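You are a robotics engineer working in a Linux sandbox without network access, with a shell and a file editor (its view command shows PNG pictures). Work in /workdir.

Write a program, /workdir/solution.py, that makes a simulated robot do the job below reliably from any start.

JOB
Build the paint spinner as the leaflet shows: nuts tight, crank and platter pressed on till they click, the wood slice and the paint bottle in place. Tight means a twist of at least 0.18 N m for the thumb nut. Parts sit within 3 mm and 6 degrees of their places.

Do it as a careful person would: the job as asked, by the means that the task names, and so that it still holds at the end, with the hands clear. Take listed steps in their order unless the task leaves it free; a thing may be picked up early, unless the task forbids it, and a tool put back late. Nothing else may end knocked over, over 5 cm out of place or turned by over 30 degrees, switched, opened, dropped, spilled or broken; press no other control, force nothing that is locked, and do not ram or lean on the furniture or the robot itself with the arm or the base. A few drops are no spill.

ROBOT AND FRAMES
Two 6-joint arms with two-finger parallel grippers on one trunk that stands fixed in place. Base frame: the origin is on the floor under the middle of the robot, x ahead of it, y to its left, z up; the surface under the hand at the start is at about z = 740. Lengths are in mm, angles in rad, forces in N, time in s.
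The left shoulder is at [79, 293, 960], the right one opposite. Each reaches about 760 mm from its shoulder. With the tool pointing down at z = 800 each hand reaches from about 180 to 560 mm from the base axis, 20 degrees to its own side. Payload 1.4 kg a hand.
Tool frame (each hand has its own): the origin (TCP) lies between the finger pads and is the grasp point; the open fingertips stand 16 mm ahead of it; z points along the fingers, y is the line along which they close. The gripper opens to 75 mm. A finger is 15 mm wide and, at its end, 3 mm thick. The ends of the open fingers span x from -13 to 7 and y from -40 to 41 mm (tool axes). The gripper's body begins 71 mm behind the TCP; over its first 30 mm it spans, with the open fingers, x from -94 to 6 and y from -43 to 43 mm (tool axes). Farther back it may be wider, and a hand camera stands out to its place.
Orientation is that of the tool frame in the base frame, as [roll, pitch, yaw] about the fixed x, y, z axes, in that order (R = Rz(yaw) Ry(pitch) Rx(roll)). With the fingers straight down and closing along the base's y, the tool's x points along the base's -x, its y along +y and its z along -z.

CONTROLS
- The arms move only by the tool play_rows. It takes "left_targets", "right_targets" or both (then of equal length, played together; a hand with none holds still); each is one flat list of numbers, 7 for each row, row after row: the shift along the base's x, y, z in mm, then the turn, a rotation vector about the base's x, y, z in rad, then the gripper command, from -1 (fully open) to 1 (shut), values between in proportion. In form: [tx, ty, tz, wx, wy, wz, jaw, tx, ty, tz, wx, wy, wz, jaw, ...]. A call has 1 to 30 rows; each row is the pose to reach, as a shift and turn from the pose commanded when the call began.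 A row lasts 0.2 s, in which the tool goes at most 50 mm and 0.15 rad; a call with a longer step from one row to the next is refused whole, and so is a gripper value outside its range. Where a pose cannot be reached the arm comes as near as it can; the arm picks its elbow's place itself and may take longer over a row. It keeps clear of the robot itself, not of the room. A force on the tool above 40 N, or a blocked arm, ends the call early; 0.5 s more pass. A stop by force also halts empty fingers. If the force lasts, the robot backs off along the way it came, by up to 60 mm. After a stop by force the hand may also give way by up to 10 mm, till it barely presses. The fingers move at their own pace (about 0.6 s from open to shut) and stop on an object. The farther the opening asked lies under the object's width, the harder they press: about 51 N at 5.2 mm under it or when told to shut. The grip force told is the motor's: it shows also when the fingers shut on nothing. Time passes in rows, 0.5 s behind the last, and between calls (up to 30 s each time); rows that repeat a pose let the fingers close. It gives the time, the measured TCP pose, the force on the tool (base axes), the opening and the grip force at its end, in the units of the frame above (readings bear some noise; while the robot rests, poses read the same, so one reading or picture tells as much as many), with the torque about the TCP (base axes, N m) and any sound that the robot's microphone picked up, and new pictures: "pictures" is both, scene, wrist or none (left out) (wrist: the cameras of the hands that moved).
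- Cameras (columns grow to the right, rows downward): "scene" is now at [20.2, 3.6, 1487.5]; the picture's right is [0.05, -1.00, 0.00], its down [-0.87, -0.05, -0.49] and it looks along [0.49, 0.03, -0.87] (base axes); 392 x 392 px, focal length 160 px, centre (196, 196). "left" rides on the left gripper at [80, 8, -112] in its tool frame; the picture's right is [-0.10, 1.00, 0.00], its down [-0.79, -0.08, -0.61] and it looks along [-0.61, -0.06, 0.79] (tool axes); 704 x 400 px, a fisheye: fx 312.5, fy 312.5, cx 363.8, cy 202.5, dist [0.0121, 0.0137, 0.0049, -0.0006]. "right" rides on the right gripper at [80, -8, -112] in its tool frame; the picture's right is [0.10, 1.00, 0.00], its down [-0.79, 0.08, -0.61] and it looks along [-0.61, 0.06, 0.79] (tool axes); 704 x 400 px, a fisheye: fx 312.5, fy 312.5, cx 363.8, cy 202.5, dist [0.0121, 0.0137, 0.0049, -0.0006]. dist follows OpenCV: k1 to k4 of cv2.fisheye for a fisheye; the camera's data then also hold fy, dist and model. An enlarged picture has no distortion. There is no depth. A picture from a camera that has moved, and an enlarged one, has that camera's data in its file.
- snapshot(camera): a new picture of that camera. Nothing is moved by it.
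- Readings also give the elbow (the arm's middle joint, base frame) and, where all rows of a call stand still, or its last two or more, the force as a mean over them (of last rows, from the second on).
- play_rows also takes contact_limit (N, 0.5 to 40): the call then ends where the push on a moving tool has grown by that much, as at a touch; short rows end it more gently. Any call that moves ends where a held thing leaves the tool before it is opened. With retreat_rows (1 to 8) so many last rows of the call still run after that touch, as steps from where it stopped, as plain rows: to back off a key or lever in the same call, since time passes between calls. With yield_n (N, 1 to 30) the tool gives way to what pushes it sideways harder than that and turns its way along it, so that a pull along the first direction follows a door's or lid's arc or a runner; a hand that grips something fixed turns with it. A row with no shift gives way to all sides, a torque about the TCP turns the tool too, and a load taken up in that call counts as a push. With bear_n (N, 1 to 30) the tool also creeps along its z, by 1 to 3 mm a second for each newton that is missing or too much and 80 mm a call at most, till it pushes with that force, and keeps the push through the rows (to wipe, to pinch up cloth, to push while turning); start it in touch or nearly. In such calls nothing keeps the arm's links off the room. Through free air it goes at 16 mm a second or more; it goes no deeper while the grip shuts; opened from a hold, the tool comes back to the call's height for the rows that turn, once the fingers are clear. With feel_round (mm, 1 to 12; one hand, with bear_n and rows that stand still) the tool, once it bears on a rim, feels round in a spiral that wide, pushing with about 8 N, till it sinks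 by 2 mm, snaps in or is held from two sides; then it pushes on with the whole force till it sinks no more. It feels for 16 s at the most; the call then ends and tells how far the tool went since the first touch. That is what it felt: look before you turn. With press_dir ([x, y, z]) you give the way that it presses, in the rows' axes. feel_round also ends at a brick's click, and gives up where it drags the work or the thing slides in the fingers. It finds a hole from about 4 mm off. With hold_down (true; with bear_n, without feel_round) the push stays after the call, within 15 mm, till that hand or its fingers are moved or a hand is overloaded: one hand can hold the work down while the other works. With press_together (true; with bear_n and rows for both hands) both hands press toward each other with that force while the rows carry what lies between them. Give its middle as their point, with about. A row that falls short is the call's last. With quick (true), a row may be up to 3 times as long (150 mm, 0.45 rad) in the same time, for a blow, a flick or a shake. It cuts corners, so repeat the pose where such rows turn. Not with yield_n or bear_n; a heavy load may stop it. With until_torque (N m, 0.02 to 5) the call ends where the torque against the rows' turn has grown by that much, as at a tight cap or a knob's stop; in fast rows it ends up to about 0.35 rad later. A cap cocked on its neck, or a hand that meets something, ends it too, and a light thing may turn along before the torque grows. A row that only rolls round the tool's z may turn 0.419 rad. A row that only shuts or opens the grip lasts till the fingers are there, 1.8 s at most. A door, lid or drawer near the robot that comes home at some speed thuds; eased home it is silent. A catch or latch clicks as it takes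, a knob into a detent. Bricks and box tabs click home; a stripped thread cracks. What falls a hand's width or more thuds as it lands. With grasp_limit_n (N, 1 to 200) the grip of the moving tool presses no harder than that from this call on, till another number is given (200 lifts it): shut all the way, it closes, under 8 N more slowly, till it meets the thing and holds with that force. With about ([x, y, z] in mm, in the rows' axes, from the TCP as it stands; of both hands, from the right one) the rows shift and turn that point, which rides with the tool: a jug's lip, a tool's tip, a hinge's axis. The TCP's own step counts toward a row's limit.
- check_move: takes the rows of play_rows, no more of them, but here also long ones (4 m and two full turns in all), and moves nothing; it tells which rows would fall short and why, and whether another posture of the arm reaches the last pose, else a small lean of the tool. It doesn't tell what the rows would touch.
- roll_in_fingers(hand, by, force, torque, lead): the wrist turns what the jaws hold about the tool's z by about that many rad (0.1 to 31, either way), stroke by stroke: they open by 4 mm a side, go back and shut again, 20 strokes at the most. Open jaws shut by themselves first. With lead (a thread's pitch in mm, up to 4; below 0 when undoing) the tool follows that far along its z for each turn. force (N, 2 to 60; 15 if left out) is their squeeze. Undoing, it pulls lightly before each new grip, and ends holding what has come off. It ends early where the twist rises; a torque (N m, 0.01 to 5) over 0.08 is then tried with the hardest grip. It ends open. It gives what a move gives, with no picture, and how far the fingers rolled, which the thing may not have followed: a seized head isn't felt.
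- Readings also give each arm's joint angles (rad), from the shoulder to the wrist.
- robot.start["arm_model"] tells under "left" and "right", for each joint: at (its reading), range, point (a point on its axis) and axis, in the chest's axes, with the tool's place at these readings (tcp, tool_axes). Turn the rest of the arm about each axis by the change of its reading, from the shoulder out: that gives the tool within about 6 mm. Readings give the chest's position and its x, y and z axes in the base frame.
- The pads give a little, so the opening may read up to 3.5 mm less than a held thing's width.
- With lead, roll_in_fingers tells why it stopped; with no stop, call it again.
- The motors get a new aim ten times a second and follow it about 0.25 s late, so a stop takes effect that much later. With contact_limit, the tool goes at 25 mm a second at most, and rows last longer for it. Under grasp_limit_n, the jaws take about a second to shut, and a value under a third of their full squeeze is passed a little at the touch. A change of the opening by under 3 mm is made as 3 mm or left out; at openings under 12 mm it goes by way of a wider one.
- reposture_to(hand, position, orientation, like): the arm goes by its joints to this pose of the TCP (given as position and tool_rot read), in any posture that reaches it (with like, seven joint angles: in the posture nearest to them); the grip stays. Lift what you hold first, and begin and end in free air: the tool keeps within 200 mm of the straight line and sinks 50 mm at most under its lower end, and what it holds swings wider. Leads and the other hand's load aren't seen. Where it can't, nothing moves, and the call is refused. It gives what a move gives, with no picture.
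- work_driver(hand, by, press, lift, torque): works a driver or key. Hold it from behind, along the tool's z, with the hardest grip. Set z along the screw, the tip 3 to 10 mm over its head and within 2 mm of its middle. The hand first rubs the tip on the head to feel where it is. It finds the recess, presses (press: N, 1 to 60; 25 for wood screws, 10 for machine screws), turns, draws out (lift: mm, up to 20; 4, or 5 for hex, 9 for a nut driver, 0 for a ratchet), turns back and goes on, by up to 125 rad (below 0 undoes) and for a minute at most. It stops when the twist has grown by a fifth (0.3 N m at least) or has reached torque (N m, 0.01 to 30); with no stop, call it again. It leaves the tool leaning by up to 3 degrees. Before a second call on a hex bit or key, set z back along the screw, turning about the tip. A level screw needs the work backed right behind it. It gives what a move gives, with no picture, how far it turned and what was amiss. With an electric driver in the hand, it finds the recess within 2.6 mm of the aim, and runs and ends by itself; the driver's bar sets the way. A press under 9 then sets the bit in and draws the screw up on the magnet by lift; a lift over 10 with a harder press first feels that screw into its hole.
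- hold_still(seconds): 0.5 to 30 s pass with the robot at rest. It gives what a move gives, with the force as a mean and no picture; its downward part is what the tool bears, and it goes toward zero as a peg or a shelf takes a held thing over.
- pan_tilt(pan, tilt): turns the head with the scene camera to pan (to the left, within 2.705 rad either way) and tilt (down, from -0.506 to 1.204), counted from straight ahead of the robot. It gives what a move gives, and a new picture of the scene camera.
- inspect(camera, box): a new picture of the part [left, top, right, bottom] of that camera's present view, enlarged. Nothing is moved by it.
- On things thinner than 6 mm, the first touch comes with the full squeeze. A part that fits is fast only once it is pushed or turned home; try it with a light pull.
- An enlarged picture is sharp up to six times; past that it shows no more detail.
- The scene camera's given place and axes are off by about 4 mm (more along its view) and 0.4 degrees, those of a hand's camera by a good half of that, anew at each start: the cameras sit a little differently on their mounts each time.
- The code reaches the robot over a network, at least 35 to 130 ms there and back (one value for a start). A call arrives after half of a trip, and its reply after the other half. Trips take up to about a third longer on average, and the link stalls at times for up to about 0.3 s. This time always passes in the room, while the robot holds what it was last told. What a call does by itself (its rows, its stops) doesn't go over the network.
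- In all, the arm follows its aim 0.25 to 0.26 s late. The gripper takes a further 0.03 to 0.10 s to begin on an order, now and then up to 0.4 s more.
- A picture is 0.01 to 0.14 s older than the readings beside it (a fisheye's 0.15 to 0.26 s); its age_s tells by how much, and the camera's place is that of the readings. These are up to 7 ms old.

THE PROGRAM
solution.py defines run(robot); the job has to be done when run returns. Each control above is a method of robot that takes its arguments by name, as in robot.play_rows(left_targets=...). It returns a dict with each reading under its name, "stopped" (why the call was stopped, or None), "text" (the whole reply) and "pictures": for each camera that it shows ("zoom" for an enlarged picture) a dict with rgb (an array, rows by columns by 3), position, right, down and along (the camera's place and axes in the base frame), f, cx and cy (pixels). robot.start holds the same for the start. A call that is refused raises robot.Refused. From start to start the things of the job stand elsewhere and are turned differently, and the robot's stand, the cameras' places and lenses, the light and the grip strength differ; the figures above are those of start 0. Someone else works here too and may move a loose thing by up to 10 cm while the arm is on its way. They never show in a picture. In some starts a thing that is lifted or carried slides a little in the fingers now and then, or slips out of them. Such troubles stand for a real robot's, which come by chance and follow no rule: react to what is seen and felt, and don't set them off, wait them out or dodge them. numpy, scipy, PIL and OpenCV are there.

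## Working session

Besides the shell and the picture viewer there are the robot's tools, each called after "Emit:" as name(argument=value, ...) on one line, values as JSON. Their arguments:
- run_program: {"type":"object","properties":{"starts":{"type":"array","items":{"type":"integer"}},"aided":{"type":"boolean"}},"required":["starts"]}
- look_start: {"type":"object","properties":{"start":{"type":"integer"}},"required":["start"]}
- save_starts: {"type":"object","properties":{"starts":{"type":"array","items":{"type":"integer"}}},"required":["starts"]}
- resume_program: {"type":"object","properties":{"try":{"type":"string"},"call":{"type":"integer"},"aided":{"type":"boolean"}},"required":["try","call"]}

Start 0 reads:
time_s: 0.0
left_position: [352.9, 178.2, 962.2]
left_tool_rot: [-3.126, 0.007, -3.14]
left_contact_force: [-0.5, 1.1, 0.1]
left_moment: [-0.01, 0.02, -0.02]
left_width: 74.9
left_gripper_force: 0.1
left_joint angles: [0.342, 0.321, 0.0, 1.52, 1.288, 1.559, 0.342]
left_elbow: [157.0, 265.1, 1210.0]
right_position: [310.7, -121.5, 989.1]
right_tool_rot: [3.135, 0.002, -3.14]
right_contact_force: [-0.3, 0.7, -0.8]
right_moment: [0.02, -0.02, 0.01]
right_width: 74.9
right_gripper_force: 0.0
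right_joint angles: [0.543, 0.276, 0.0, 1.475, 1.386, 1.566, 0.541]
right_elbow: [139.1, -253.0, 1214.1]
chest position: [-0.1, -0.1, 959.9]
chest axes: [[1.0, 0.0, 0.0], [0.0, 1.0, 0.0], [0.0, 0.0, 1.0]]
head pan, tilt: [0.054, 1.061]
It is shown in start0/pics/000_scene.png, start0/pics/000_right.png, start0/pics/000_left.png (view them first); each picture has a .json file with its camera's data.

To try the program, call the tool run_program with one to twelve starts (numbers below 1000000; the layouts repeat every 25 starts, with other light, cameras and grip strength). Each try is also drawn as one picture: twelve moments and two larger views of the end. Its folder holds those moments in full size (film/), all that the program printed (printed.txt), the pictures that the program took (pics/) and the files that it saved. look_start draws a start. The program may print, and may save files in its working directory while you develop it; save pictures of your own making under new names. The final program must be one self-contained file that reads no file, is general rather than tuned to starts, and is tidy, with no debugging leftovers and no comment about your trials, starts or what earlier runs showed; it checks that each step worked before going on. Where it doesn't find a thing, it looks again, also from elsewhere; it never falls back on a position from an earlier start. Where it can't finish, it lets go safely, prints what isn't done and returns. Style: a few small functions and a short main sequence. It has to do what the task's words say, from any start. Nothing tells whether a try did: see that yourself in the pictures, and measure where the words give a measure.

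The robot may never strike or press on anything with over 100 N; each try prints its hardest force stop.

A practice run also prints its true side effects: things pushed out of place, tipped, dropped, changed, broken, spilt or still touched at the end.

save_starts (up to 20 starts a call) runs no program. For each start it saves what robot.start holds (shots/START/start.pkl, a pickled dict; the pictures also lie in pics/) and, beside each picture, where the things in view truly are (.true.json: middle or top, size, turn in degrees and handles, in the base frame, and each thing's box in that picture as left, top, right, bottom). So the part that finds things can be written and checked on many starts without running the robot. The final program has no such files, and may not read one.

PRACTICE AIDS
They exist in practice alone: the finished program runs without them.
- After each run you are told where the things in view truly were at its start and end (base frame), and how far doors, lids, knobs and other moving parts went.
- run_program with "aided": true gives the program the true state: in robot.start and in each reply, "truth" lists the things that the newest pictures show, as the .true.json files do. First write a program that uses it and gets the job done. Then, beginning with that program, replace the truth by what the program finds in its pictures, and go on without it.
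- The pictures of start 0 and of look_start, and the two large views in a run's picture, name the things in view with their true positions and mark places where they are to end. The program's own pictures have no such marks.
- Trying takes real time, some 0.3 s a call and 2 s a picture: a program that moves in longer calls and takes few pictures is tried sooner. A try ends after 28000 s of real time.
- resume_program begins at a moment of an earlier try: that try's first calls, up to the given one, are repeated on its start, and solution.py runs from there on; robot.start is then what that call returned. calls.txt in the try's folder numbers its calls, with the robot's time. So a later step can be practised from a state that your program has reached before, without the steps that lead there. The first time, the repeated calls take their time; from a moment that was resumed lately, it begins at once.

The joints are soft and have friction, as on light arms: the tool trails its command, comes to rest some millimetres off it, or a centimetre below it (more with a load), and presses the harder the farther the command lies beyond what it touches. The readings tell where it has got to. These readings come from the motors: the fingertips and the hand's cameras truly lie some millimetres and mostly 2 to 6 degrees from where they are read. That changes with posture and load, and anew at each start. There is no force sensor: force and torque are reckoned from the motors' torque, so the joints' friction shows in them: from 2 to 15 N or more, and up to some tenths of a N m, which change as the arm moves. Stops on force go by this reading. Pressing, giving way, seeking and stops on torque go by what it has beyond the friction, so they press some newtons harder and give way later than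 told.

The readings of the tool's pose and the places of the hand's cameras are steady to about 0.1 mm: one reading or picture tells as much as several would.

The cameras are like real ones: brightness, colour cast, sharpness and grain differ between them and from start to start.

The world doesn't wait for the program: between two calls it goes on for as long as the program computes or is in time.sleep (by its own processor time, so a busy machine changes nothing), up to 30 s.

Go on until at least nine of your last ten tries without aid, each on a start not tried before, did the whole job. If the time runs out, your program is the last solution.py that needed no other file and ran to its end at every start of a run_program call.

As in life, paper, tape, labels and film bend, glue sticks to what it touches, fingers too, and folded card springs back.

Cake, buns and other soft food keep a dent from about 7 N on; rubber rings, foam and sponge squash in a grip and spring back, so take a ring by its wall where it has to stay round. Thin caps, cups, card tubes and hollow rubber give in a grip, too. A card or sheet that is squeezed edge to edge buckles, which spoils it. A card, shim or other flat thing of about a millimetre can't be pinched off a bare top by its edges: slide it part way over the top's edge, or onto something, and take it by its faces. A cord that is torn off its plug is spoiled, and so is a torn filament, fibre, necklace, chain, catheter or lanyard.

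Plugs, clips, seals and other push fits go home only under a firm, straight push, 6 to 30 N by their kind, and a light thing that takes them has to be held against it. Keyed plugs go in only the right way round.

```bash
cd /workdir; ls -laR . | head -50; cat start0/pics/*.json; nproc; free -g; python3 -c "import cv2, numpy, scipy; print(cv2.__version__, numpy.__version__, scipy.__version__)"; pip list 2>/dev/null
```

```text
.:
total 16
drwxr-xr-x  4 agent agent 4096 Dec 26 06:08 .
drwxr-xr-x 22 root  root  4096 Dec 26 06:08 ..
drwxr-xr-x  2 agent agent 4096 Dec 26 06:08 pics
drwxr-xr-x  3 agent agent 4096 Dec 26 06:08 start0

./pics:
total 8
drwxr-xr-x 2 agent agent 4096 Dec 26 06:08 .
drwxr-xr-x 4 agent agent 4096 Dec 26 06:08 ..

./start0:
total 12
drwxr-xr-x 3 agent agent 4096 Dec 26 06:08 .
drwxr-xr-x 4 agent agent 4096 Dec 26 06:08 ..
drwxr-xr-x 2 agent agent 4096 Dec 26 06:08 pics

./start0/pics:
total 1008
drwxr-xr-x 2 agent agent   4096 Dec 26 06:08 .
drwxr-xr-x 3 agent agent   4096 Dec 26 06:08 ..
-rw-r--r-- 1 agent agent    274 Jan  1  1970 000_left.json
-rw-r--r-- 1 agent agent 352247 Jan  1  1970 000_left.png
-rw-r--r-- 1 agent agent    273 Jan  1  1970 000_right.json
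-rw-r--r-- 1 agent agent 430210 Jan  1  1970 000_right.png
-rw-r--r-- 1 agent agent    193 Jan  1  1970 000_scene.json
-rw-r--r-- 1 agent agent 221802 Jan  1  1970 000_scene.png
{"position": [272.2, 187.5, 1073.3], "right": [0.0967, 0.9953, -0.0146], "down": [0.7819, -0.0669, 0.6198], "along": [0.6158, -0.0714, -0.7847], "f": 312.5, "cx": 363.8, "cy": 202.5, "fy": 312.5, "dist": [0.0121, 0.0137, 0.0049, -0.0006], "model": "fisheye", "age_s": 0.243}{"position": [230.8, -130.0, 1100.6], "right": [-0.0991, 0.9951, 0.0056], "down": [0.7852, 0.0747, 0.6148], "along": [0.6113, 0.0653, -0.7887], "f": 312.5, "cx": 363.8, "cy": 202.5, "fy": 312.5, "dist": [0.0121, 0.0137, 0.0049, -0.0006], "model": "fisheye", "age_s": 0.168}{"position": [20.2, 3.6, 1487.5], "right": [0.0543, -0.9985, 0.0], "down": [-0.8718, -0.0474, -0.4875], "along": [0.4868, 0.0265, -0.8731], "f": 160.4, "cx": 196.0, "cy": 196.0, "age_s": 0.022}2
               total        used        free      shared  buff/cache   available
Mem:               3           0           3           0           0           3
Swap:              0           0           0
4.12.0 2.3.5 1.16.1
```

View /workdir/start0/pics/000_scene.png

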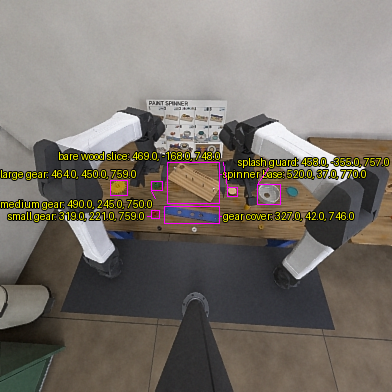

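View /workdir/start0/pics/000_left.png

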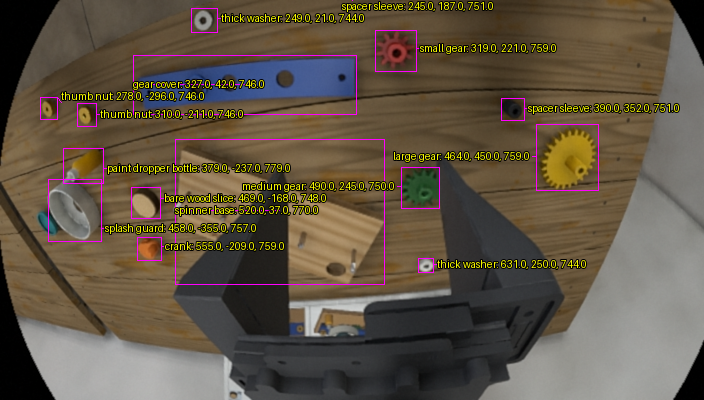

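View /workdir/start0/pics/000_right.png

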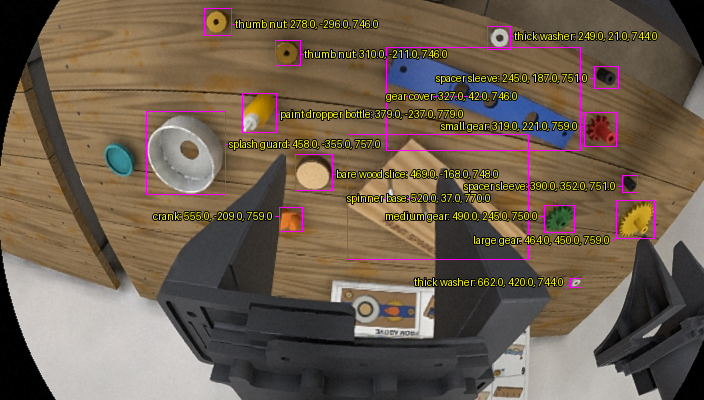

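Emit:
save_starts(starts=[0,1,2,3,4,5,6,7,8,9,10,11,12])

```text
shots/0: start.pkl, pics/000_scene.true.json, pics/000_right.true.json, pics/000_left.true.json
shots/1: start.pkl, pics/000_scene.true.json, pics/000_right.true.json, pics/000_left.true.json
shots/2: start.pkl, pics/000_scene.true.json, pics/000_right.true.json, pics/000_left.true.json
shots/3: start.pkl, pics/000_scene.true.json, pics/000_right.true.json, pics/000_left.true.json
shots/4: start.pkl, pics/000_scene.true.json, pics/000_right.true.json, pics/000_left.true.json
shots/5: start.pkl, pics/000_scene.true.json, pics/000_right.true.json, pics/000_left.true.json
shots/6: start.pkl, pics/000_scene.true.json, pics/000_right.true.json, pics/000_left.true.json
shots/7: start.pkl, pics/000_scene.true.json, pics/000_right.true.json, pics/000_left.true.json
shots/8: start.pkl, pics/000_scene.true.json, pics/000_right.true.json, pics/000_left.true.json
shots/9: start.pkl, pics/000_scene.true.json, pics/000_right.true.json, pics/000_left.true.json
shots/10: start.pkl, pics/000_scene.true.json, pics/000_right.true.json, pics/000_left.true.json
shots/11: start.pkl, pics/000_scene.true.json, pics/000_right.true.json, pics/000_left.true.json
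shots/12: start.pkl, pics/000_scene.true.json, pics/000_right.true.json, pics/000_left.true.json
```

Emit:
look_start(start=1)

```text
time_s: 0.0
left_position: [290.9, 420.7, 958.9]
left_tool_rot: [3.128, 0.002, -3.134]
left_contact_force: [-0.4, -0.5, -0.3]
left_moment: [0.04, -0.03, -0.01]
left_width: 75.0
left_gripper_force: 0.0
left_joint angles: [-0.408, 0.105, 0.0, 1.801, 1.23, 1.583, -0.401]
left_elbow: [103.9, 319.1, 1223.2]
right_position: [339.0, -201.3, 960.9]
right_tool_rot: [3.133, 0.002, 3.141]
right_contact_force: [0.1, 0.2, -0.4]
right_moment: [0.01, -0.01, 0.0]
right_width: 75.0
right_gripper_force: 0.2
right_joint angles: [0.293, 0.248, 0.0, 1.621, 1.267, 1.562, 0.293]
right_elbow: [140.9, -276.1, 1216.0]
chest position: [0.1, -0.0, 959.8]
chest axes: [[1.0, 0.0, 0.0], [0.0, 1.0, 0.0], [0.0, 0.0, 1.0]]
head pan, tilt: [-0.101, 1.157]
pictures: runs/002_start1/pics/000_scene.png, runs/002_start1/pics/000_right.png, runs/002_start1/pics/000_left.png
```

```bash
cd /workdir; ls -R shots/0 runs; python3 - <<'E'
import json,pickle
for c in ['scene','left','right']:
    d=json.load(open(f'shots/0/pics/000_{c}.true.json'))
    print(c, type(d))
    if isinstance(d,dict):
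        for k,v in d.items():
            if isinstance(v,list):
                for x in v: print('  ',k,x)
            else: print(k,v)
    else:
        for x in d: print('  ',x)
s=pickle.load(open('shots/0/start.pkl','rb'))
for k,v in s.items():
    if k!='pictures': print(k,':',v)
    else:
        for c,p in v.items(): print(c,{a:(b if a!='rgb' else b.shape) for a,b in p.items()})
E
```

```text
runs:
002_start1

runs/002_start1:
pics

runs/002_start1/pics:
000_left.json
000_left.png
000_right.json
000_right.png
000_scene.json
000_scene.png

shots/0:
pics
start.pkl

shots/0/pics:
000_left.json
000_left.png
000_left.true.json
000_right.json
000_right.png
000_right.true.json
000_scene.json
000_scene.png
000_scene.true.json
scene <class 'dict'>
time_s 0.0
   things {'name': 'spinner base', 'centre': [520.0, 37.0, 770.0], 'size': [280.0, 134.0, 61.0], 'yaw': 61.0, 'tilt': 0, 'foot_top_z': [740.0, 801.0], 'box': [167, 162, 219, 203]}
   things {'name': 'thick washer', 'centre': [249.0, 21.0, 744.0], 'size': [22.0, 22.0, 8.0], 'yaw': 109.0, 'tilt': 0, 'foot_top_z': [740.0, 748.0]}
   things {'name': 'large gear', 'centre': [464.0, 450.0, 759.0], 'size': [90.0, 90.0, 38.0], 'yaw': -47.0, 'tilt': 0, 'foot_top_z': [740.0, 778.0], 'box': [110, 180, 127, 195]}
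   things {'name': 'thick washer', 'centre': [631.0, 250.0, 744.0], 'size': [22.0, 22.0, 8.0], 'yaw': -103.0, 'tilt': 0, 'foot_top_z': [740.0, 748.0]}
   things {'name': 'medium gear', 'centre': [490.0, 245.0, 750.0], 'size': [54.0, 55.0, 21.0], 'yaw': -15.0, 'tilt': 0, 'foot_top_z': [740.0, 761.0], 'box': [151, 181, 162, 190]}
   things {'name': 'thick washer', 'centre': [662.0, 420.0, 744.0], 'size': [22.0, 22.0, 8.0], 'yaw': 92.0, 'tilt': 0, 'foot_top_z': [740.0, 748.0]}
   things {'name': 'small gear', 'centre': [319.0, 221.0, 759.0], 'size': [41.0, 39.0, 38.0], 'yaw': -11.0, 'tilt': 0, 'foot_top_z': [740.0, 778.0], 'box': [151, 210, 159, 218]}
   things {'name': 'spacer sleeve', 'centre': [245.0, 187.0, 751.0], 'size': [18.0, 18.0, 22.0], 'yaw': 36.0, 'tilt': 0, 'foot_top_z': [740.0, 762.0]}
   things {'name': 'spacer sleeve', 'centre': [390.0, 352.0, 751.0], 'size': [18.0, 18.0, 22.0], 'yaw': -115.0, 'tilt': 0, 'foot_top_z': [740.0, 762.0]}
   things {'name': 'gear cover', 'centre': [327.0, 42.0, 746.0], 'size': [272.0, 42.0, 12.0], 'yaw': -97.0, 'tilt': 0, 'foot_top_z': [740.0, 752.0], 'box': [164, 206, 219, 223]}
   things {'name': 'splash guard', 'centre': [458.0, -355.0, 757.0], 'size': [108.0, 108.0, 35.0], 'yaw': -13.0, 'tilt': 0, 'foot_top_z': [740.0, 775.0], 'box': [257, 184, 280, 204]}
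   things {'name': 'bare wood slice', 'centre': [469.0, -168.0, 748.0], 'size': [48.0, 48.0, 16.0], 'yaw': -17.0, 'tilt': 0, 'foot_top_z': [740.0, 756.0], 'box': [227, 187, 237, 196]}
   things {'name': 'paint dropper bottle', 'centre': [379.0, -237.0, 779.0], 'size': [28.0, 28.0, 78.0], 'yaw': 15.0, 'tilt': 0, 'foot_top_z': [740.0, 818.0]}
   things {'name': 'thumb nut', 'centre': [310.0, -211.0, 746.0], 'size': [26.0, 26.0, 13.0], 'yaw': -124.0, 'tilt': 0, 'foot_top_z': [740.0, 753.0]}
   things {'name': 'thumb nut', 'centre': [278.0, -296.0, 746.0], 'size': [26.0, 26.0, 13.0], 'yaw': 29.0, 'tilt': 0, 'foot_top_z': [740.0, 753.0]}
   things {'name': 'crank', 'centre': [555.0, -209.0, 759.0], 'size': [58.0, 36.0, 39.0], 'yaw': 112.0, 'tilt': 0, 'foot_top_z': [740.0, 779.0]}
left <class 'dict'>
time_s 0.0
   things {'name': 'spinner base', 'centre': [520.0, 37.0, 770.0], 'size': [280.0, 134.0, 61.0], 'yaw': 61.0, 'tilt': 0, 'foot_top_z': [740.0, 801.0], 'box': [175, 139, 384, 284]}
   things {'name': 'thick washer', 'centre': [249.0, 21.0, 744.0], 'size': [22.0, 22.0, 8.0], 'yaw': 109.0, 'tilt': 0, 'foot_top_z': [740.0, 748.0], 'box': [191, 8, 217, 32]}
   things {'name': 'large gear', 'centre': [464.0, 450.0, 759.0], 'size': [90.0, 90.0, 38.0], 'yaw': -47.0, 'tilt': 0, 'foot_top_z': [740.0, 778.0], 'box': [536, 124, 598, 190]}
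   things {'name': 'thick washer', 'centre': [631.0, 250.0, 744.0], 'size': [22.0, 22.0, 8.0], 'yaw': -103.0, 'tilt': 0, 'foot_top_z': [740.0, 748.0], 'box': [418, 258, 433, 272]}
   things {'name': 'medium gear', 'centre': [490.0, 245.0, 750.0], 'size': [54.0, 55.0, 21.0], 'yaw': -15.0, 'tilt': 0, 'foot_top_z': [740.0, 761.0], 'box': [401, 167, 439, 208]}
   things {'name': 'thick washer', 'centre': [662.0, 420.0, 744.0], 'size': [22.0, 22.0, 8.0], 'yaw': 92.0, 'tilt': 0, 'foot_top_z': [740.0, 748.0]}
   things {'name': 'small gear', 'centre': [319.0, 221.0, 759.0], 'size': [41.0, 39.0, 38.0], 'yaw': -11.0, 'tilt': 0, 'foot_top_z': [740.0, 778.0], 'box': [375, 30, 416, 71]}
   things {'name': 'spacer sleeve', 'centre': [245.0, 187.0, 751.0], 'size': [18.0, 18.0, 22.0], 'yaw': 36.0, 'tilt': 0, 'foot_top_z': [740.0, 762.0], 'box': [342, -27, 363, -7]}
   things {'name': 'spacer sleeve', 'centre': [390.0, 352.0, 751.0], 'size': [18.0, 18.0, 22.0], 'yaw': -115.0, 'tilt': 0, 'foot_top_z': [740.0, 762.0], 'box': [501, 98, 524, 120]}
   things {'name': 'gear cover', 'centre': [327.0, 42.0, 746.0], 'size': [272.0, 42.0, 12.0], 'yaw': -97.0, 'tilt': 0, 'foot_top_z': [740.0, 752.0], 'box': [133, 55, 356, 114]}
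   things {'name': 'splash guard', 'centre': [458.0, -355.0, 757.0], 'size': [108.0, 108.0, 35.0], 'yaw': -13.0, 'tilt': 0, 'foot_top_z': [740.0, 775.0], 'box': [48, 179, 101, 241]}
   things {'name': 'bare wood slice', 'centre': [469.0, -168.0, 748.0], 'size': [48.0, 48.0, 16.0], 'yaw': -17.0, 'tilt': 0, 'foot_top_z': [740.0, 756.0], 'box': [131, 187, 160, 218]}
   things {'name': 'paint dropper bottle', 'centre': [379.0, -237.0, 779.0], 'size': [28.0, 28.0, 78.0], 'yaw': 15.0, 'tilt': 0, 'foot_top_z': [740.0, 818.0], 'box': [63, 148, 103, 183]}
   things {'name': 'thumb nut', 'centre': [310.0, -211.0, 746.0], 'size': [26.0, 26.0, 13.0], 'yaw': -124.0, 'tilt': 0, 'foot_top_z': [740.0, 753.0], 'box': [77, 103, 96, 126]}
   things {'name': 'thumb nut', 'centre': [278.0, -296.0, 746.0], 'size': [26.0, 26.0, 13.0], 'yaw': 29.0, 'tilt': 0, 'foot_top_z': [740.0, 753.0], 'box': [40, 97, 57, 119]}
   things {'name': 'crank', 'centre': [555.0, -209.0, 759.0], 'size': [58.0, 36.0, 39.0], 'yaw': 112.0, 'tilt': 0, 'foot_top_z': [740.0, 779.0], 'box': [137, 237, 161, 260]}
right <class 'dict'>
time_s 0.0
   things {'name': 'spinner base', 'centre': [520.0, 37.0, 770.0], 'size': [280.0, 134.0, 61.0], 'yaw': 61.0, 'tilt': 0, 'foot_top_z': [740.0, 801.0], 'box': [347, 134, 528, 259]}
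   things {'name': 'thick washer', 'centre': [249.0, 21.0, 744.0], 'size': [22.0, 22.0, 8.0], 'yaw': 109.0, 'tilt': 0, 'foot_top_z': [740.0, 748.0], 'box': [487, 26, 510, 49]}
   things {'name': 'large gear', 'centre': [464.0, 450.0, 759.0], 'size': [90.0, 90.0, 38.0], 'yaw': -47.0, 'tilt': 0, 'foot_top_z': [740.0, 778.0], 'box': [616, 200, 654, 238]}
   things {'name': 'thick washer', 'centre': [631.0, 250.0, 744.0], 'size': [22.0, 22.0, 8.0], 'yaw': -103.0, 'tilt': 0, 'foot_top_z': [740.0, 748.0]}
   things {'name': 'medium gear', 'centre': [490.0, 245.0, 750.0], 'size': [54.0, 55.0, 21.0], 'yaw': -15.0, 'tilt': 0, 'foot_top_z': [740.0, 761.0], 'box': [544, 205, 574, 232]}
   things {'name': 'thick washer', 'centre': [662.0, 420.0, 744.0], 'size': [22.0, 22.0, 8.0], 'yaw': 92.0, 'tilt': 0, 'foot_top_z': [740.0, 748.0], 'box': [570, 278, 581, 287]}
   things {'name': 'small gear', 'centre': [319.0, 221.0, 759.0], 'size': [41.0, 39.0, 38.0], 'yaw': -11.0, 'tilt': 0, 'foot_top_z': [740.0, 778.0], 'box': [584, 112, 616, 146]}
   things {'name': 'spacer sleeve', 'centre': [245.0, 187.0, 751.0], 'size': [18.0, 18.0, 22.0], 'yaw': 36.0, 'tilt': 0, 'foot_top_z': [740.0, 762.0], 'box': [594, 66, 618, 88]}
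   things {'name': 'spacer sleeve', 'centre': [390.0, 352.0, 751.0], 'size': [18.0, 18.0, 22.0], 'yaw': -115.0, 'tilt': 0, 'foot_top_z': [740.0, 762.0], 'box': [622, 175, 637, 192]}
   things {'name': 'gear cover', 'centre': [327.0, 42.0, 746.0], 'size': [272.0, 42.0, 12.0], 'yaw': -97.0, 'tilt': 0, 'foot_top_z': [740.0, 752.0], 'box': [386, 47, 580, 150]}
   things {'name': 'splash guard', 'centre': [458.0, -355.0, 757.0], 'size': [108.0, 108.0, 35.0], 'yaw': -13.0, 'tilt': 0, 'foot_top_z': [740.0, 775.0], 'box': [146, 111, 225, 194]}
   things {'name': 'bare wood slice', 'centre': [469.0, -168.0, 748.0], 'size': [48.0, 48.0, 16.0], 'yaw': -17.0, 'tilt': 0, 'foot_top_z': [740.0, 756.0], 'box': [295, 154, 332, 190]}
   things {'name': 'paint dropper bottle', 'centre': [379.0, -237.0, 779.0], 'size': [28.0, 28.0, 78.0], 'yaw': 15.0, 'tilt': 0, 'foot_top_z': [740.0, 818.0], 'box': [242, 93, 276, 132]}
   things {'name': 'thumb nut', 'centre': [310.0, -211.0, 746.0], 'size': [26.0, 26.0, 13.0], 'yaw': -124.0, 'tilt': 0, 'foot_top_z': [740.0, 753.0], 'box': [275, 40, 300, 65]}
   things {'name': 'thumb nut', 'centre': [278.0, -296.0, 746.0], 'size': [26.0, 26.0, 13.0], 'yaw': 29.0, 'tilt': 0, 'foot_top_z': [740.0, 753.0], 'box': [204, 8, 231, 35]}
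   things {'name': 'crank', 'centre': [555.0, -209.0, 759.0], 'size': [58.0, 36.0, 39.0], 'yaw': 112.0, 'tilt': 0, 'foot_top_z': [740.0, 779.0], 'box': [279, 207, 302, 231]}
stopped : None
text : time_s: 0.0
left_position: [352.9, 178.2, 962.2]
left_tool_rot: [-3.126, 0.007, -3.14]
left_contact_force: [-0.5, 1.1, 0.1]
left_moment: [-0.01, 0.02, -0.02]
left_width: 74.9
left_gripper_force: 0.1
left_joint angles: [0.342, 0.321, 0.0, 1.52, 1.288, 1.559, 0.342]
left_elbow: [157.0, 265.1, 1210.0]
right_position: [310.7, -121.5, 989.1]
right_tool_rot: [3.135, 0.002, -3.14]
right_contact_force: [-0.3, 0.7, -0.8]
right_moment: [0.02, -0.02, 0.01]
right_width: 74.9
right_gripper_force: 0.0
right_joint angles: [0.543, 0.276, 0.0, 1.475, 1.386, 1.566, 0.541]
right_elbow: [139.1, -253.0, 1214.1]
chest position: [-0.1, -0.1, 959.9]
chest axes: [[1.0, 0.0, 0.0], [0.0, 1.0, 0.0], [0.0, 0.0, 1.0]]
head pan, tilt: [0.054, 1.061]
time_s : 0.0
left_position : [352.9, 178.2, 962.2]
left_tool_rot : [-3.126, 0.007, -3.14]
left_contact_force : [-0.5, 1.1, 0.1]
left_moment : [-0.01, 0.02, -0.02]
left_width : 74.9
left_gripper_force : 0.1
left_joint angles : [0.342, 0.321, 0.0, 1.52, 1.288, 1.559, 0.342]
left_elbow : [157.0, 265.1, 1210.0]
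right_position : [310.7, -121.5, 989.1]
right_tool_rot : [3.135, 0.002, -3.14]
right_contact_force : [-0.3, 0.7, -0.8]
right_moment : [0.02, -0.02, 0.01]
right_width : 74.9
right_gripper_force : 0.0
right_joint angles : [0.543, 0.276, 0.0, 1.475, 1.386, 1.566, 0.541]
right_elbow : [139.1, -253.0, 1214.1]
chest position : [-0.1, -0.1, 959.9]
chest axes : [[1.0, 0.0, 0.0], [0.0, 1.0, 0.0], [0.0, 0.0, 1.0]]
head pan, tilt : [0.054, 1.061]
scene {'position': array([  20.2,    3.6, 1487.5]), 'right': array([ 0.0543, -0.9985,  0.    ]), 'down': array([-0.8718, -0.0474, -0.4875]), 'along': array([ 0.4868,  0.0265, -0.8731]), 'f': 160.4, 'cx': 196.0, 'cy': 196.0, 'age_s': 0.022, 'rgb': (392, 392, 3)}
right {'position': array([ 230.8, -130. , 1100.6]), 'right': array([-0.0991,  0.9951,  0.0056]), 'down': array([0.7852, 0.0747, 0.6148]), 'along': array([ 0.6113,  0.0653, -0.7887]), 'f': 312.5, 'cx': 363.8, 'cy': 202.5, 'fy': 312.5, 'dist': array([ 0.0121,  0.0137,  0.0049, -0.0006]), 'model': 'fisheye', 'age_s': 0.168, 'rgb': (400, 704, 3)}
left {'position': array([ 272.2,  187.5, 1073.3]), 'right': array([ 0.0967,  0.9953, -0.0146]), 'down': array([ 0.7819, -0.0669,  0.6198]), 'along': array([ 0.6158, -0.0714, -0.7847]), 'f': 312.5, 'cx': 363.8, 'cy': 202.5, 'fy': 312.5, 'dist': array([ 0.0121,  0.0137,  0.0049, -0.0006]), 'model': 'fisheye', 'age_s': 0.243, 'rgb': (400, 704, 3)}
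arm_model : {'left': {'at': [0.34156, 0.32132, 0.0, 1.52071, 1.28753, 1.55928, 0.34296], 'range': [[-2.58309, 3.01942], [-1.53589, 2.05949], [0.0, 0.0], [0.03491, 3.05433], [-1.53589, 1.53589], [0.03491, 3.10669], [-2.05949, 2.05949]], 'point': [[60.0, 300.0, -40.9], [78.8, 293.3, 0.0], [78.8, 293.3, 0.0], [157.4, 265.3, 250.5], [394.9, 180.9, 242.6], [433.0, 167.4, 169.1], [396.1, 180.1, 133.3]], 'axis': [[0.0, 0.0, -1.0], [0.335, 0.9422, 0.0], [0.0, 0.0, 0.0], [0.335, 0.9422, 0.0], [0.335, 0.9422, 0.0], [0.9421, -0.335, 0.012], [-0.0074, 0.0149, 0.9999]], 'slides': [False, False, False, False, False, False, False], 'tcp': [353.0, 178.1, 2.0], 'tool_axes': [[-1.0, -0.0013, -0.0074], [-0.0012, 0.9999, -0.0149], [0.0074, -0.0149, -0.9999]]}, 'right': {'at': [0.5428, 0.27506, 0.0, 1.47515, 1.38666, 1.56643, 0.54035], 'range': [[-2.58309, 3.01942], [-1.53589, 2.05949], [0.0, 0.0], [0.03491, 3.05433], [-1.53589, 1.53589], [0.03491, 3.10669], [-2.05949, 2.05949]], 'point': [[60.0, -300.0, -40.9], [77.1, -289.6, 0.0], [77.1, -289.6, 0.0], [138.5, -252.6, 254.1], [354.1, -122.6, 269.4], [388.2, -102.0, 195.6], [354.5, -122.2, 160.1]], 'axis': [[0.0, 0.0, 1.0], [-0.5165, 0.8563, 0.0], [0.0, 0.0, 0.0], [-0.5165, 0.8563, 0.0], [-0.5165, 0.8563, 0.0], [-0.8563, -0.5165, -0.0048], [0.0019, 0.0062, -1.0]], 'slides': [False, False, False, False, False, False, False], 'tcp': [310.7, -121.5, 29.0], 'tool_axes': [[-1.0, -0.0023, -0.0019], [-0.0023, 1.0, 0.0062], [0.0019, 0.0062, -1.0]]}}
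```

View /workdir/runs/002_start1/pics/000_scene.png

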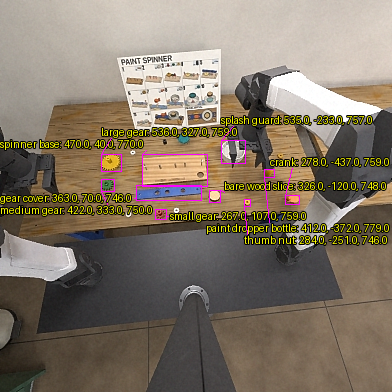

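```bash
cd /workdir; cat > solution.py <<'E'
import numpy as np
from PIL import Image
def run(robot):
    def sv(r,n):
        p=r['pictures']['zoom']
        print(n,{k:(v if k!='rgb' else v.shape) for k,v in p.items()})
        print(r['text'])
        Image.fromarray(p['rgb']).save(n+'.png')
    sv(robot.inspect(camera='scene',box=[112,42,228,140]),'leaf_all')
    sv(robot.inspect(camera='scene',box=[115,45,175,100]),'leaf_a')
    sv(robot.inspect(camera='scene',box=[165,45,225,100]),'leaf_b')
    sv(robot.inspect(camera='scene',box=[120,85,180,140]),'leaf_c')
    sv(robot.inspect(camera='scene',box=[165,85,225,140]),'leaf_d')
    sv(robot.inspect(camera='scene',box=[135,140,215,210]),'base')
    sv(robot.inspect(camera='scene',box=[0,0,392,392]),'full')
    sv(robot.inspect(camera='left',box=[100,0,400,300]),'l1')
    sv(robot.inspect(camera='right',box=[200,0,600,300]),'r1')
    sv(robot.inspect(camera='right',box=[300,100,400,200]),'r2')
E
```

```text
(no output)
```

Emit:
run_program(starts=[1], aided=true)

```text
start 1: the program ran to its end; ended at 3 s after 10 calls; force stops 0; side effects: none; picture: runs/003_start1/film.png
truly, at the start (base frame, mm): spinner base middle [470.0, 40.0, 770.0], turned -90.0 degrees; thick washer middle [581.0, 229.0, 744.0], turned 62.0 degrees; large gear middle [536.0, 327.0, 759.0], turned -133.0 degrees; thick washer middle [277.0, 42.0, 744.0], turned 75.0 degrees; medium gear middle [422.0, 333.0, 750.0], turned -171.0 degrees; thick washer middle [279.0, 236.0, 744.0], turned -171.0 degrees; small gear middle [267.0, 107.0, 759.0], turned -79.0 degrees; spacer sleeve middle [343.0, 278.0, 751.0], turned 26.0 degrees; spacer sleeve middle [626.0, 78.0, 751.0], turned 5.0 degrees; gear cover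 middle [363.0, 70.0, 746.0], turned 90.0 degrees; splash guard middle [535.0, -233.0, 757.0], turned -59.0 degrees; bare wood slice middle [326.0, -120.0, 748.0], turned 169.0 degrees; paint dropper bottle middle [412.0, -372.0, 779.0], turned 141.0 degrees; thumb nut middle [284.0, -251.0, 746.0], turned -150.0 degrees; thumb nut middle [497.0, -452.0, 746.0], turned 84.0 degrees; crank middle [278.0, -437.0, 759.0], turned 95.0 degrees
truly, at the end (base frame, mm): spinner base middle [470.0, 40.0, 770.0], turned -90.0 degrees; thick washer middle [581.0, 229.0, 744.0], turned 62.0 degrees; large gear middle [536.0, 327.0, 759.0], turned -133.0 degrees; thick washer middle [277.0, 42.0, 744.0], turned 75.0 degrees; medium gear middle [422.0, 333.0, 750.0], turned -171.0 degrees; thick washer middle [279.0, 236.0, 744.0], turned -171.0 degrees; small gear middle [267.0, 107.0, 759.0], turned -79.0 degrees; spacer sleeve middle [343.0, 278.0, 751.0], turned 26.0 degrees; spacer sleeve middle [626.0, 78.0, 751.0], turned 5.0 degrees; gear cover middle [363.0, 70.0, 746.0], turned 90.0 degrees; splash guard middle [535.0, -233.0, 757.0], turned -59.0 degrees; bare wood slice middle [326.0, -120.0, 748.0], turned 169.0 degrees; paint dropper bottle middle [412.0, -372.0, 779.0], turned 141.0 degrees; thumb nut middle [284.0, -251.0, 746.0], turned -150.0 degrees; thumb nut middle [497.0, -452.0, 746.0], turned 84.0 degrees; crank middle [278.0, -437.0, 759.0], turned 95.0 degrees
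}
6.53 times; it has an f, cx and cy of its own
leaf_b {'position': array([  13.3,   -6. , 1481.5]), 'right': array([-0.1014, -0.9948,  0.    ]), 'down': array([-0.9111,  0.0929, -0.4016]), 'along': array([ 0.3995, -0.0407, -0.9158]), 'f': 1239.9, 'cx': 202.5, 'cy': 1002.9, 'age_s': 0.014, 'rgb': (392, 392, 3)}
6.53 times; it has an f, cx and cy of its own
leaf_c {'position': array([  13.3,   -6. , 1481.5]), 'right': array([-0.1014, -0.9948,  0.    ]), 'down': array([-0.9111,  0.0929, -0.4016]), 'along': array([ 0.3995, -0.0407, -0.9158]), 'f': 1239.9, 'cx': 496.5, 'cy': 741.5, 'age_s': 0.045, 'rgb': (392, 392, 3)}
6.53 times; it has an f, cx and cy of its own
leaf_d {'position': array([  13.3,   -6. , 1481.5]), 'right': array([-0.1014, -0.9948,  0.    ]), 'down': array([-0.9111,  0.0929, -0.4016]), 'along': array([ 0.3995, -0.0407, -0.9158]), 'f': 1239.9, 'cx': 202.5, 'cy': 741.5, 'age_s': 0.021, 'rgb': (392, 392, 3)}
6.53 times; it has an f, cx and cy of its own
base {'position': array([  13.3,   -6. , 1481.5]), 'right': array([-0.1014, -0.9948,  0.    ]), 'down': array([-0.9111,  0.0929, -0.4016]), 'along': array([ 0.3995, -0.0407, -0.9158]), 'f': 929.9, 'cx': 298.9, 'cy': 298.9, 'age_s': 0.042, 'rgb': (392, 392, 3)}
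4.90 times; it has an f, cx and cy of its own
full {'position': array([  13.3,   -6. , 1481.5]), 'right': array([-0.1014, -0.9948,  0.    ]), 'down': array([-0.9111,  0.0929, -0.4016]), 'along': array([ 0.3995, -0.0407, -0.9158]), 'f': 189.8, 'cx': 196.0, 'cy': 196.0, 'age_s': 0.042, 'rgb': (392, 392, 3)}
1.00 times; it has an f, cx and cy of its own
l1 {'position': array([ 210.8,  427. , 1070.4]), 'right': array([0.0911, 0.9957, 0.0139]), 'down': array([ 0.7866, -0.0805,  0.6122]), 'along': array([ 0.6107, -0.0449, -0.7906]), 'f': 483.9, 'cx': 638.8, 'cy': 495.2, 'age_s': 0.213, 'rgb': (704, 704, 3)}
1.55 times; it has an f, cx and cy of its own
r1 {'position': array([ 259.6, -209.8, 1072.3]), 'right': array([-0.0971,  0.9952,  0.0086]), 'down': array([0.7856, 0.0713, 0.6147]), 'along': array([ 0.6111,  0.0664, -0.7888]), 'f': 395.3, 'cx': 266.6, 'cy': 460.8, 'age_s': 0.207, 'rgb': (704, 704, 3)}
1.26 times; it has an f, cx and cy of its own
r2 {'position': array([ 259.6, -209.8, 1072.3]), 'right': array([-0.0971,  0.9952,  0.0086]), 'down': array([0.7856, 0.0713, 0.6147]), 'along': array([ 0.6111,  0.0664, -0.7888]), 'f': 2092.6, 'cx': 450.1, 'cy': 720.7, 'age_s': 0.197, 'rgb': (704, 704, 3)}
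6.70 times; it has an f, cx and cy of its own
```

Emit:
save_starts(starts=[13,14,15,16,17,18,19,20,21,22,23,24])

```text
shots/13: start.pkl, pics/000_scene.true.json, pics/000_right.true.json, pics/000_left.true.json
shots/14: start.pkl, pics/000_scene.true.json, pics/000_right.true.json, pics/000_left.true.json
shots/15: start.pkl, pics/000_scene.true.json, pics/000_right.true.json, pics/000_left.true.json
shots/16: start.pkl, pics/000_scene.true.json, pics/000_right.true.json, pics/000_left.true.json
shots/17: start.pkl, pics/000_scene.true.json, pics/000_right.true.json, pics/000_left.true.json
shots/18: start.pkl, pics/000_scene.true.json, pics/000_right.true.json, pics/000_left.true.json
shots/19: start.pkl, pics/000_scene.true.json, pics/000_right.true.json, pics/000_left.true.json
shots/20: start.pkl, pics/000_scene.true.json, pics/000_right.true.json, pics/000_left.true.json
shots/21: start.pkl, pics/000_scene.true.json, pics/000_right.true.json, pics/000_left.true.json
shots/22: start.pkl, pics/000_scene.true.json, pics/000_right.true.json, pics/000_left.true.json
shots/23: start.pkl, pics/000_scene.true.json, pics/000_right.true.json, pics/000_left.true.json
shots/24: start.pkl, pics/000_scene.true.json, pics/000_right.true.json, pics/000_left.true.json
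```

```bash
cd /workdir; ls -R runs/003_start1; cat runs/003_start1/printed.txt | head; cat runs/003_start1/calls.txt; cd runs/003_start1; python3 - <<'E'
from PIL import Image
ims=[Image.open(f'leaf_{k}.png').resize((784,784),Image.LANCZOS) for k in 'abcd']
o=Image.new('RGB',(1568,1568))
for i,m in enumerate(ims): o.paste(m,((i%2)*784,(i//2)*784))
o.save('/workdir/pics/leaf.png')
E
```

```text
runs/003_start1:
base.png
calls.txt
film
film.png
full.png
l1.png
leaf_a.png
leaf_all.png
leaf_b.png
leaf_c.png
leaf_d.png
pics
printed.txt
r1.png
r2.png
solution.py

runs/003_start1/film:
00_0s.png
01_0s.png
02_0s.png
03_0s.png
04_0s.png
05_0s.png
06_3s.png
07_3s.png
08_3s.png
09_3s.png
10_3s.png
11_3s.png

runs/003_start1/pics:
000_left.json
000_left.png
000_right.json
000_right.png
000_scene.json
000_scene.png
001_zoom.json
001_zoom.png
002_zoom.json
002_zoom.png
003_zoom.json
003_zoom.png
004_zoom.json
004_zoom.png
005_zoom.json
005_zoom.png
006_zoom.json
006_zoom.png
007_zoom.json
007_zoom.png
008_zoom.json
008_zoom.png
009_zoom.json
009_zoom.png
010_zoom.json
010_zoom.png
leaf_all {'position': array([  13.3,   -6. , 1481.5]), 'right': array([-0.1014, -0.9948,  0.    ]), 'down': array([-0.9111,  0.0929, -0.4016]), 'along': array([ 0.3995, -0.0407, -0.9158]), 'f': 641.3, 'cx': 283.9, 'cy': 550.8, 'age_s': 0.037, 'rgb': (392, 392, 3)}
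3.38 times; it has an f, cx and cy of its own
leaf_a {'position': array([  13.3,   -6. , 1481.5]), 'right': array([-0.1014, -0.9948,  0.    ]), 'down': array([-0.9111,  0.0929, -0.4016]), 'along': array([ 0.3995, -0.0407, -0.9158]), 'f': 1239.9, 'cx': 529.2, 'cy': 1002.9, 'age_s': 0.027, 'rgb': (392, 392, 3)}
6.53 times; it has an f, cx and cy of its own
leaf_b {'position': array([  13.3,   -6. , 1481.5]), 'right': array([-0.1014, -0.9948,  0.    ]), 'down': array([-0.9111,  0.0929, -0.4016]), 'along': array([ 0.3995, -0.0407, -0.9158]), 'f': 1239.9, 'cx': 202.5, 'cy': 1002.9, 'age_s': 0.014, 'rgb': (392, 392, 3)}
6.53 times; it has an f, cx and cy of its own
leaf_c {'position': array([  13.3,   -6. , 1481.5]), 'right': array([-0.1014, -0.9948,  0.    ]), 'down': array([-0.9111,  0.0929, -0.4016]), 'along': array([ 0.3995, -0.0407, -0.9158]), 'f': 1239.9, 'cx': 496.5, 'cy': 741.5, 'age_s': 0.045, 'rgb': (392, 392, 3)}
6.53 times; it has an f, cx and cy of its own
leaf_d {'position': array([  13.3,   -6. , 1481.5]), 'right': array([-0.1014, -0.9948,  0.    ]), 'down': array([-0.9111,  0.0929, -0.4016]), 'along': array([ 0.3995, -0.0407, -0.9158]), 'f': 1239.9, 'cx': 202.5, 'cy': 741.5, 'age_s': 0.021, 'rgb': (392, 392, 3)}
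6.53 times; it has an f, cx and cy of its own
1 0.1 s inspect
2 0.3 s inspect
3 0.5 s inspect
4 0.7 s inspect
5 0.9 s inspect
6 1.1 s inspect
7 1.3 s inspect
8 1.5 s inspect
9 2.2 s inspect
10 2.6 s inspect
```

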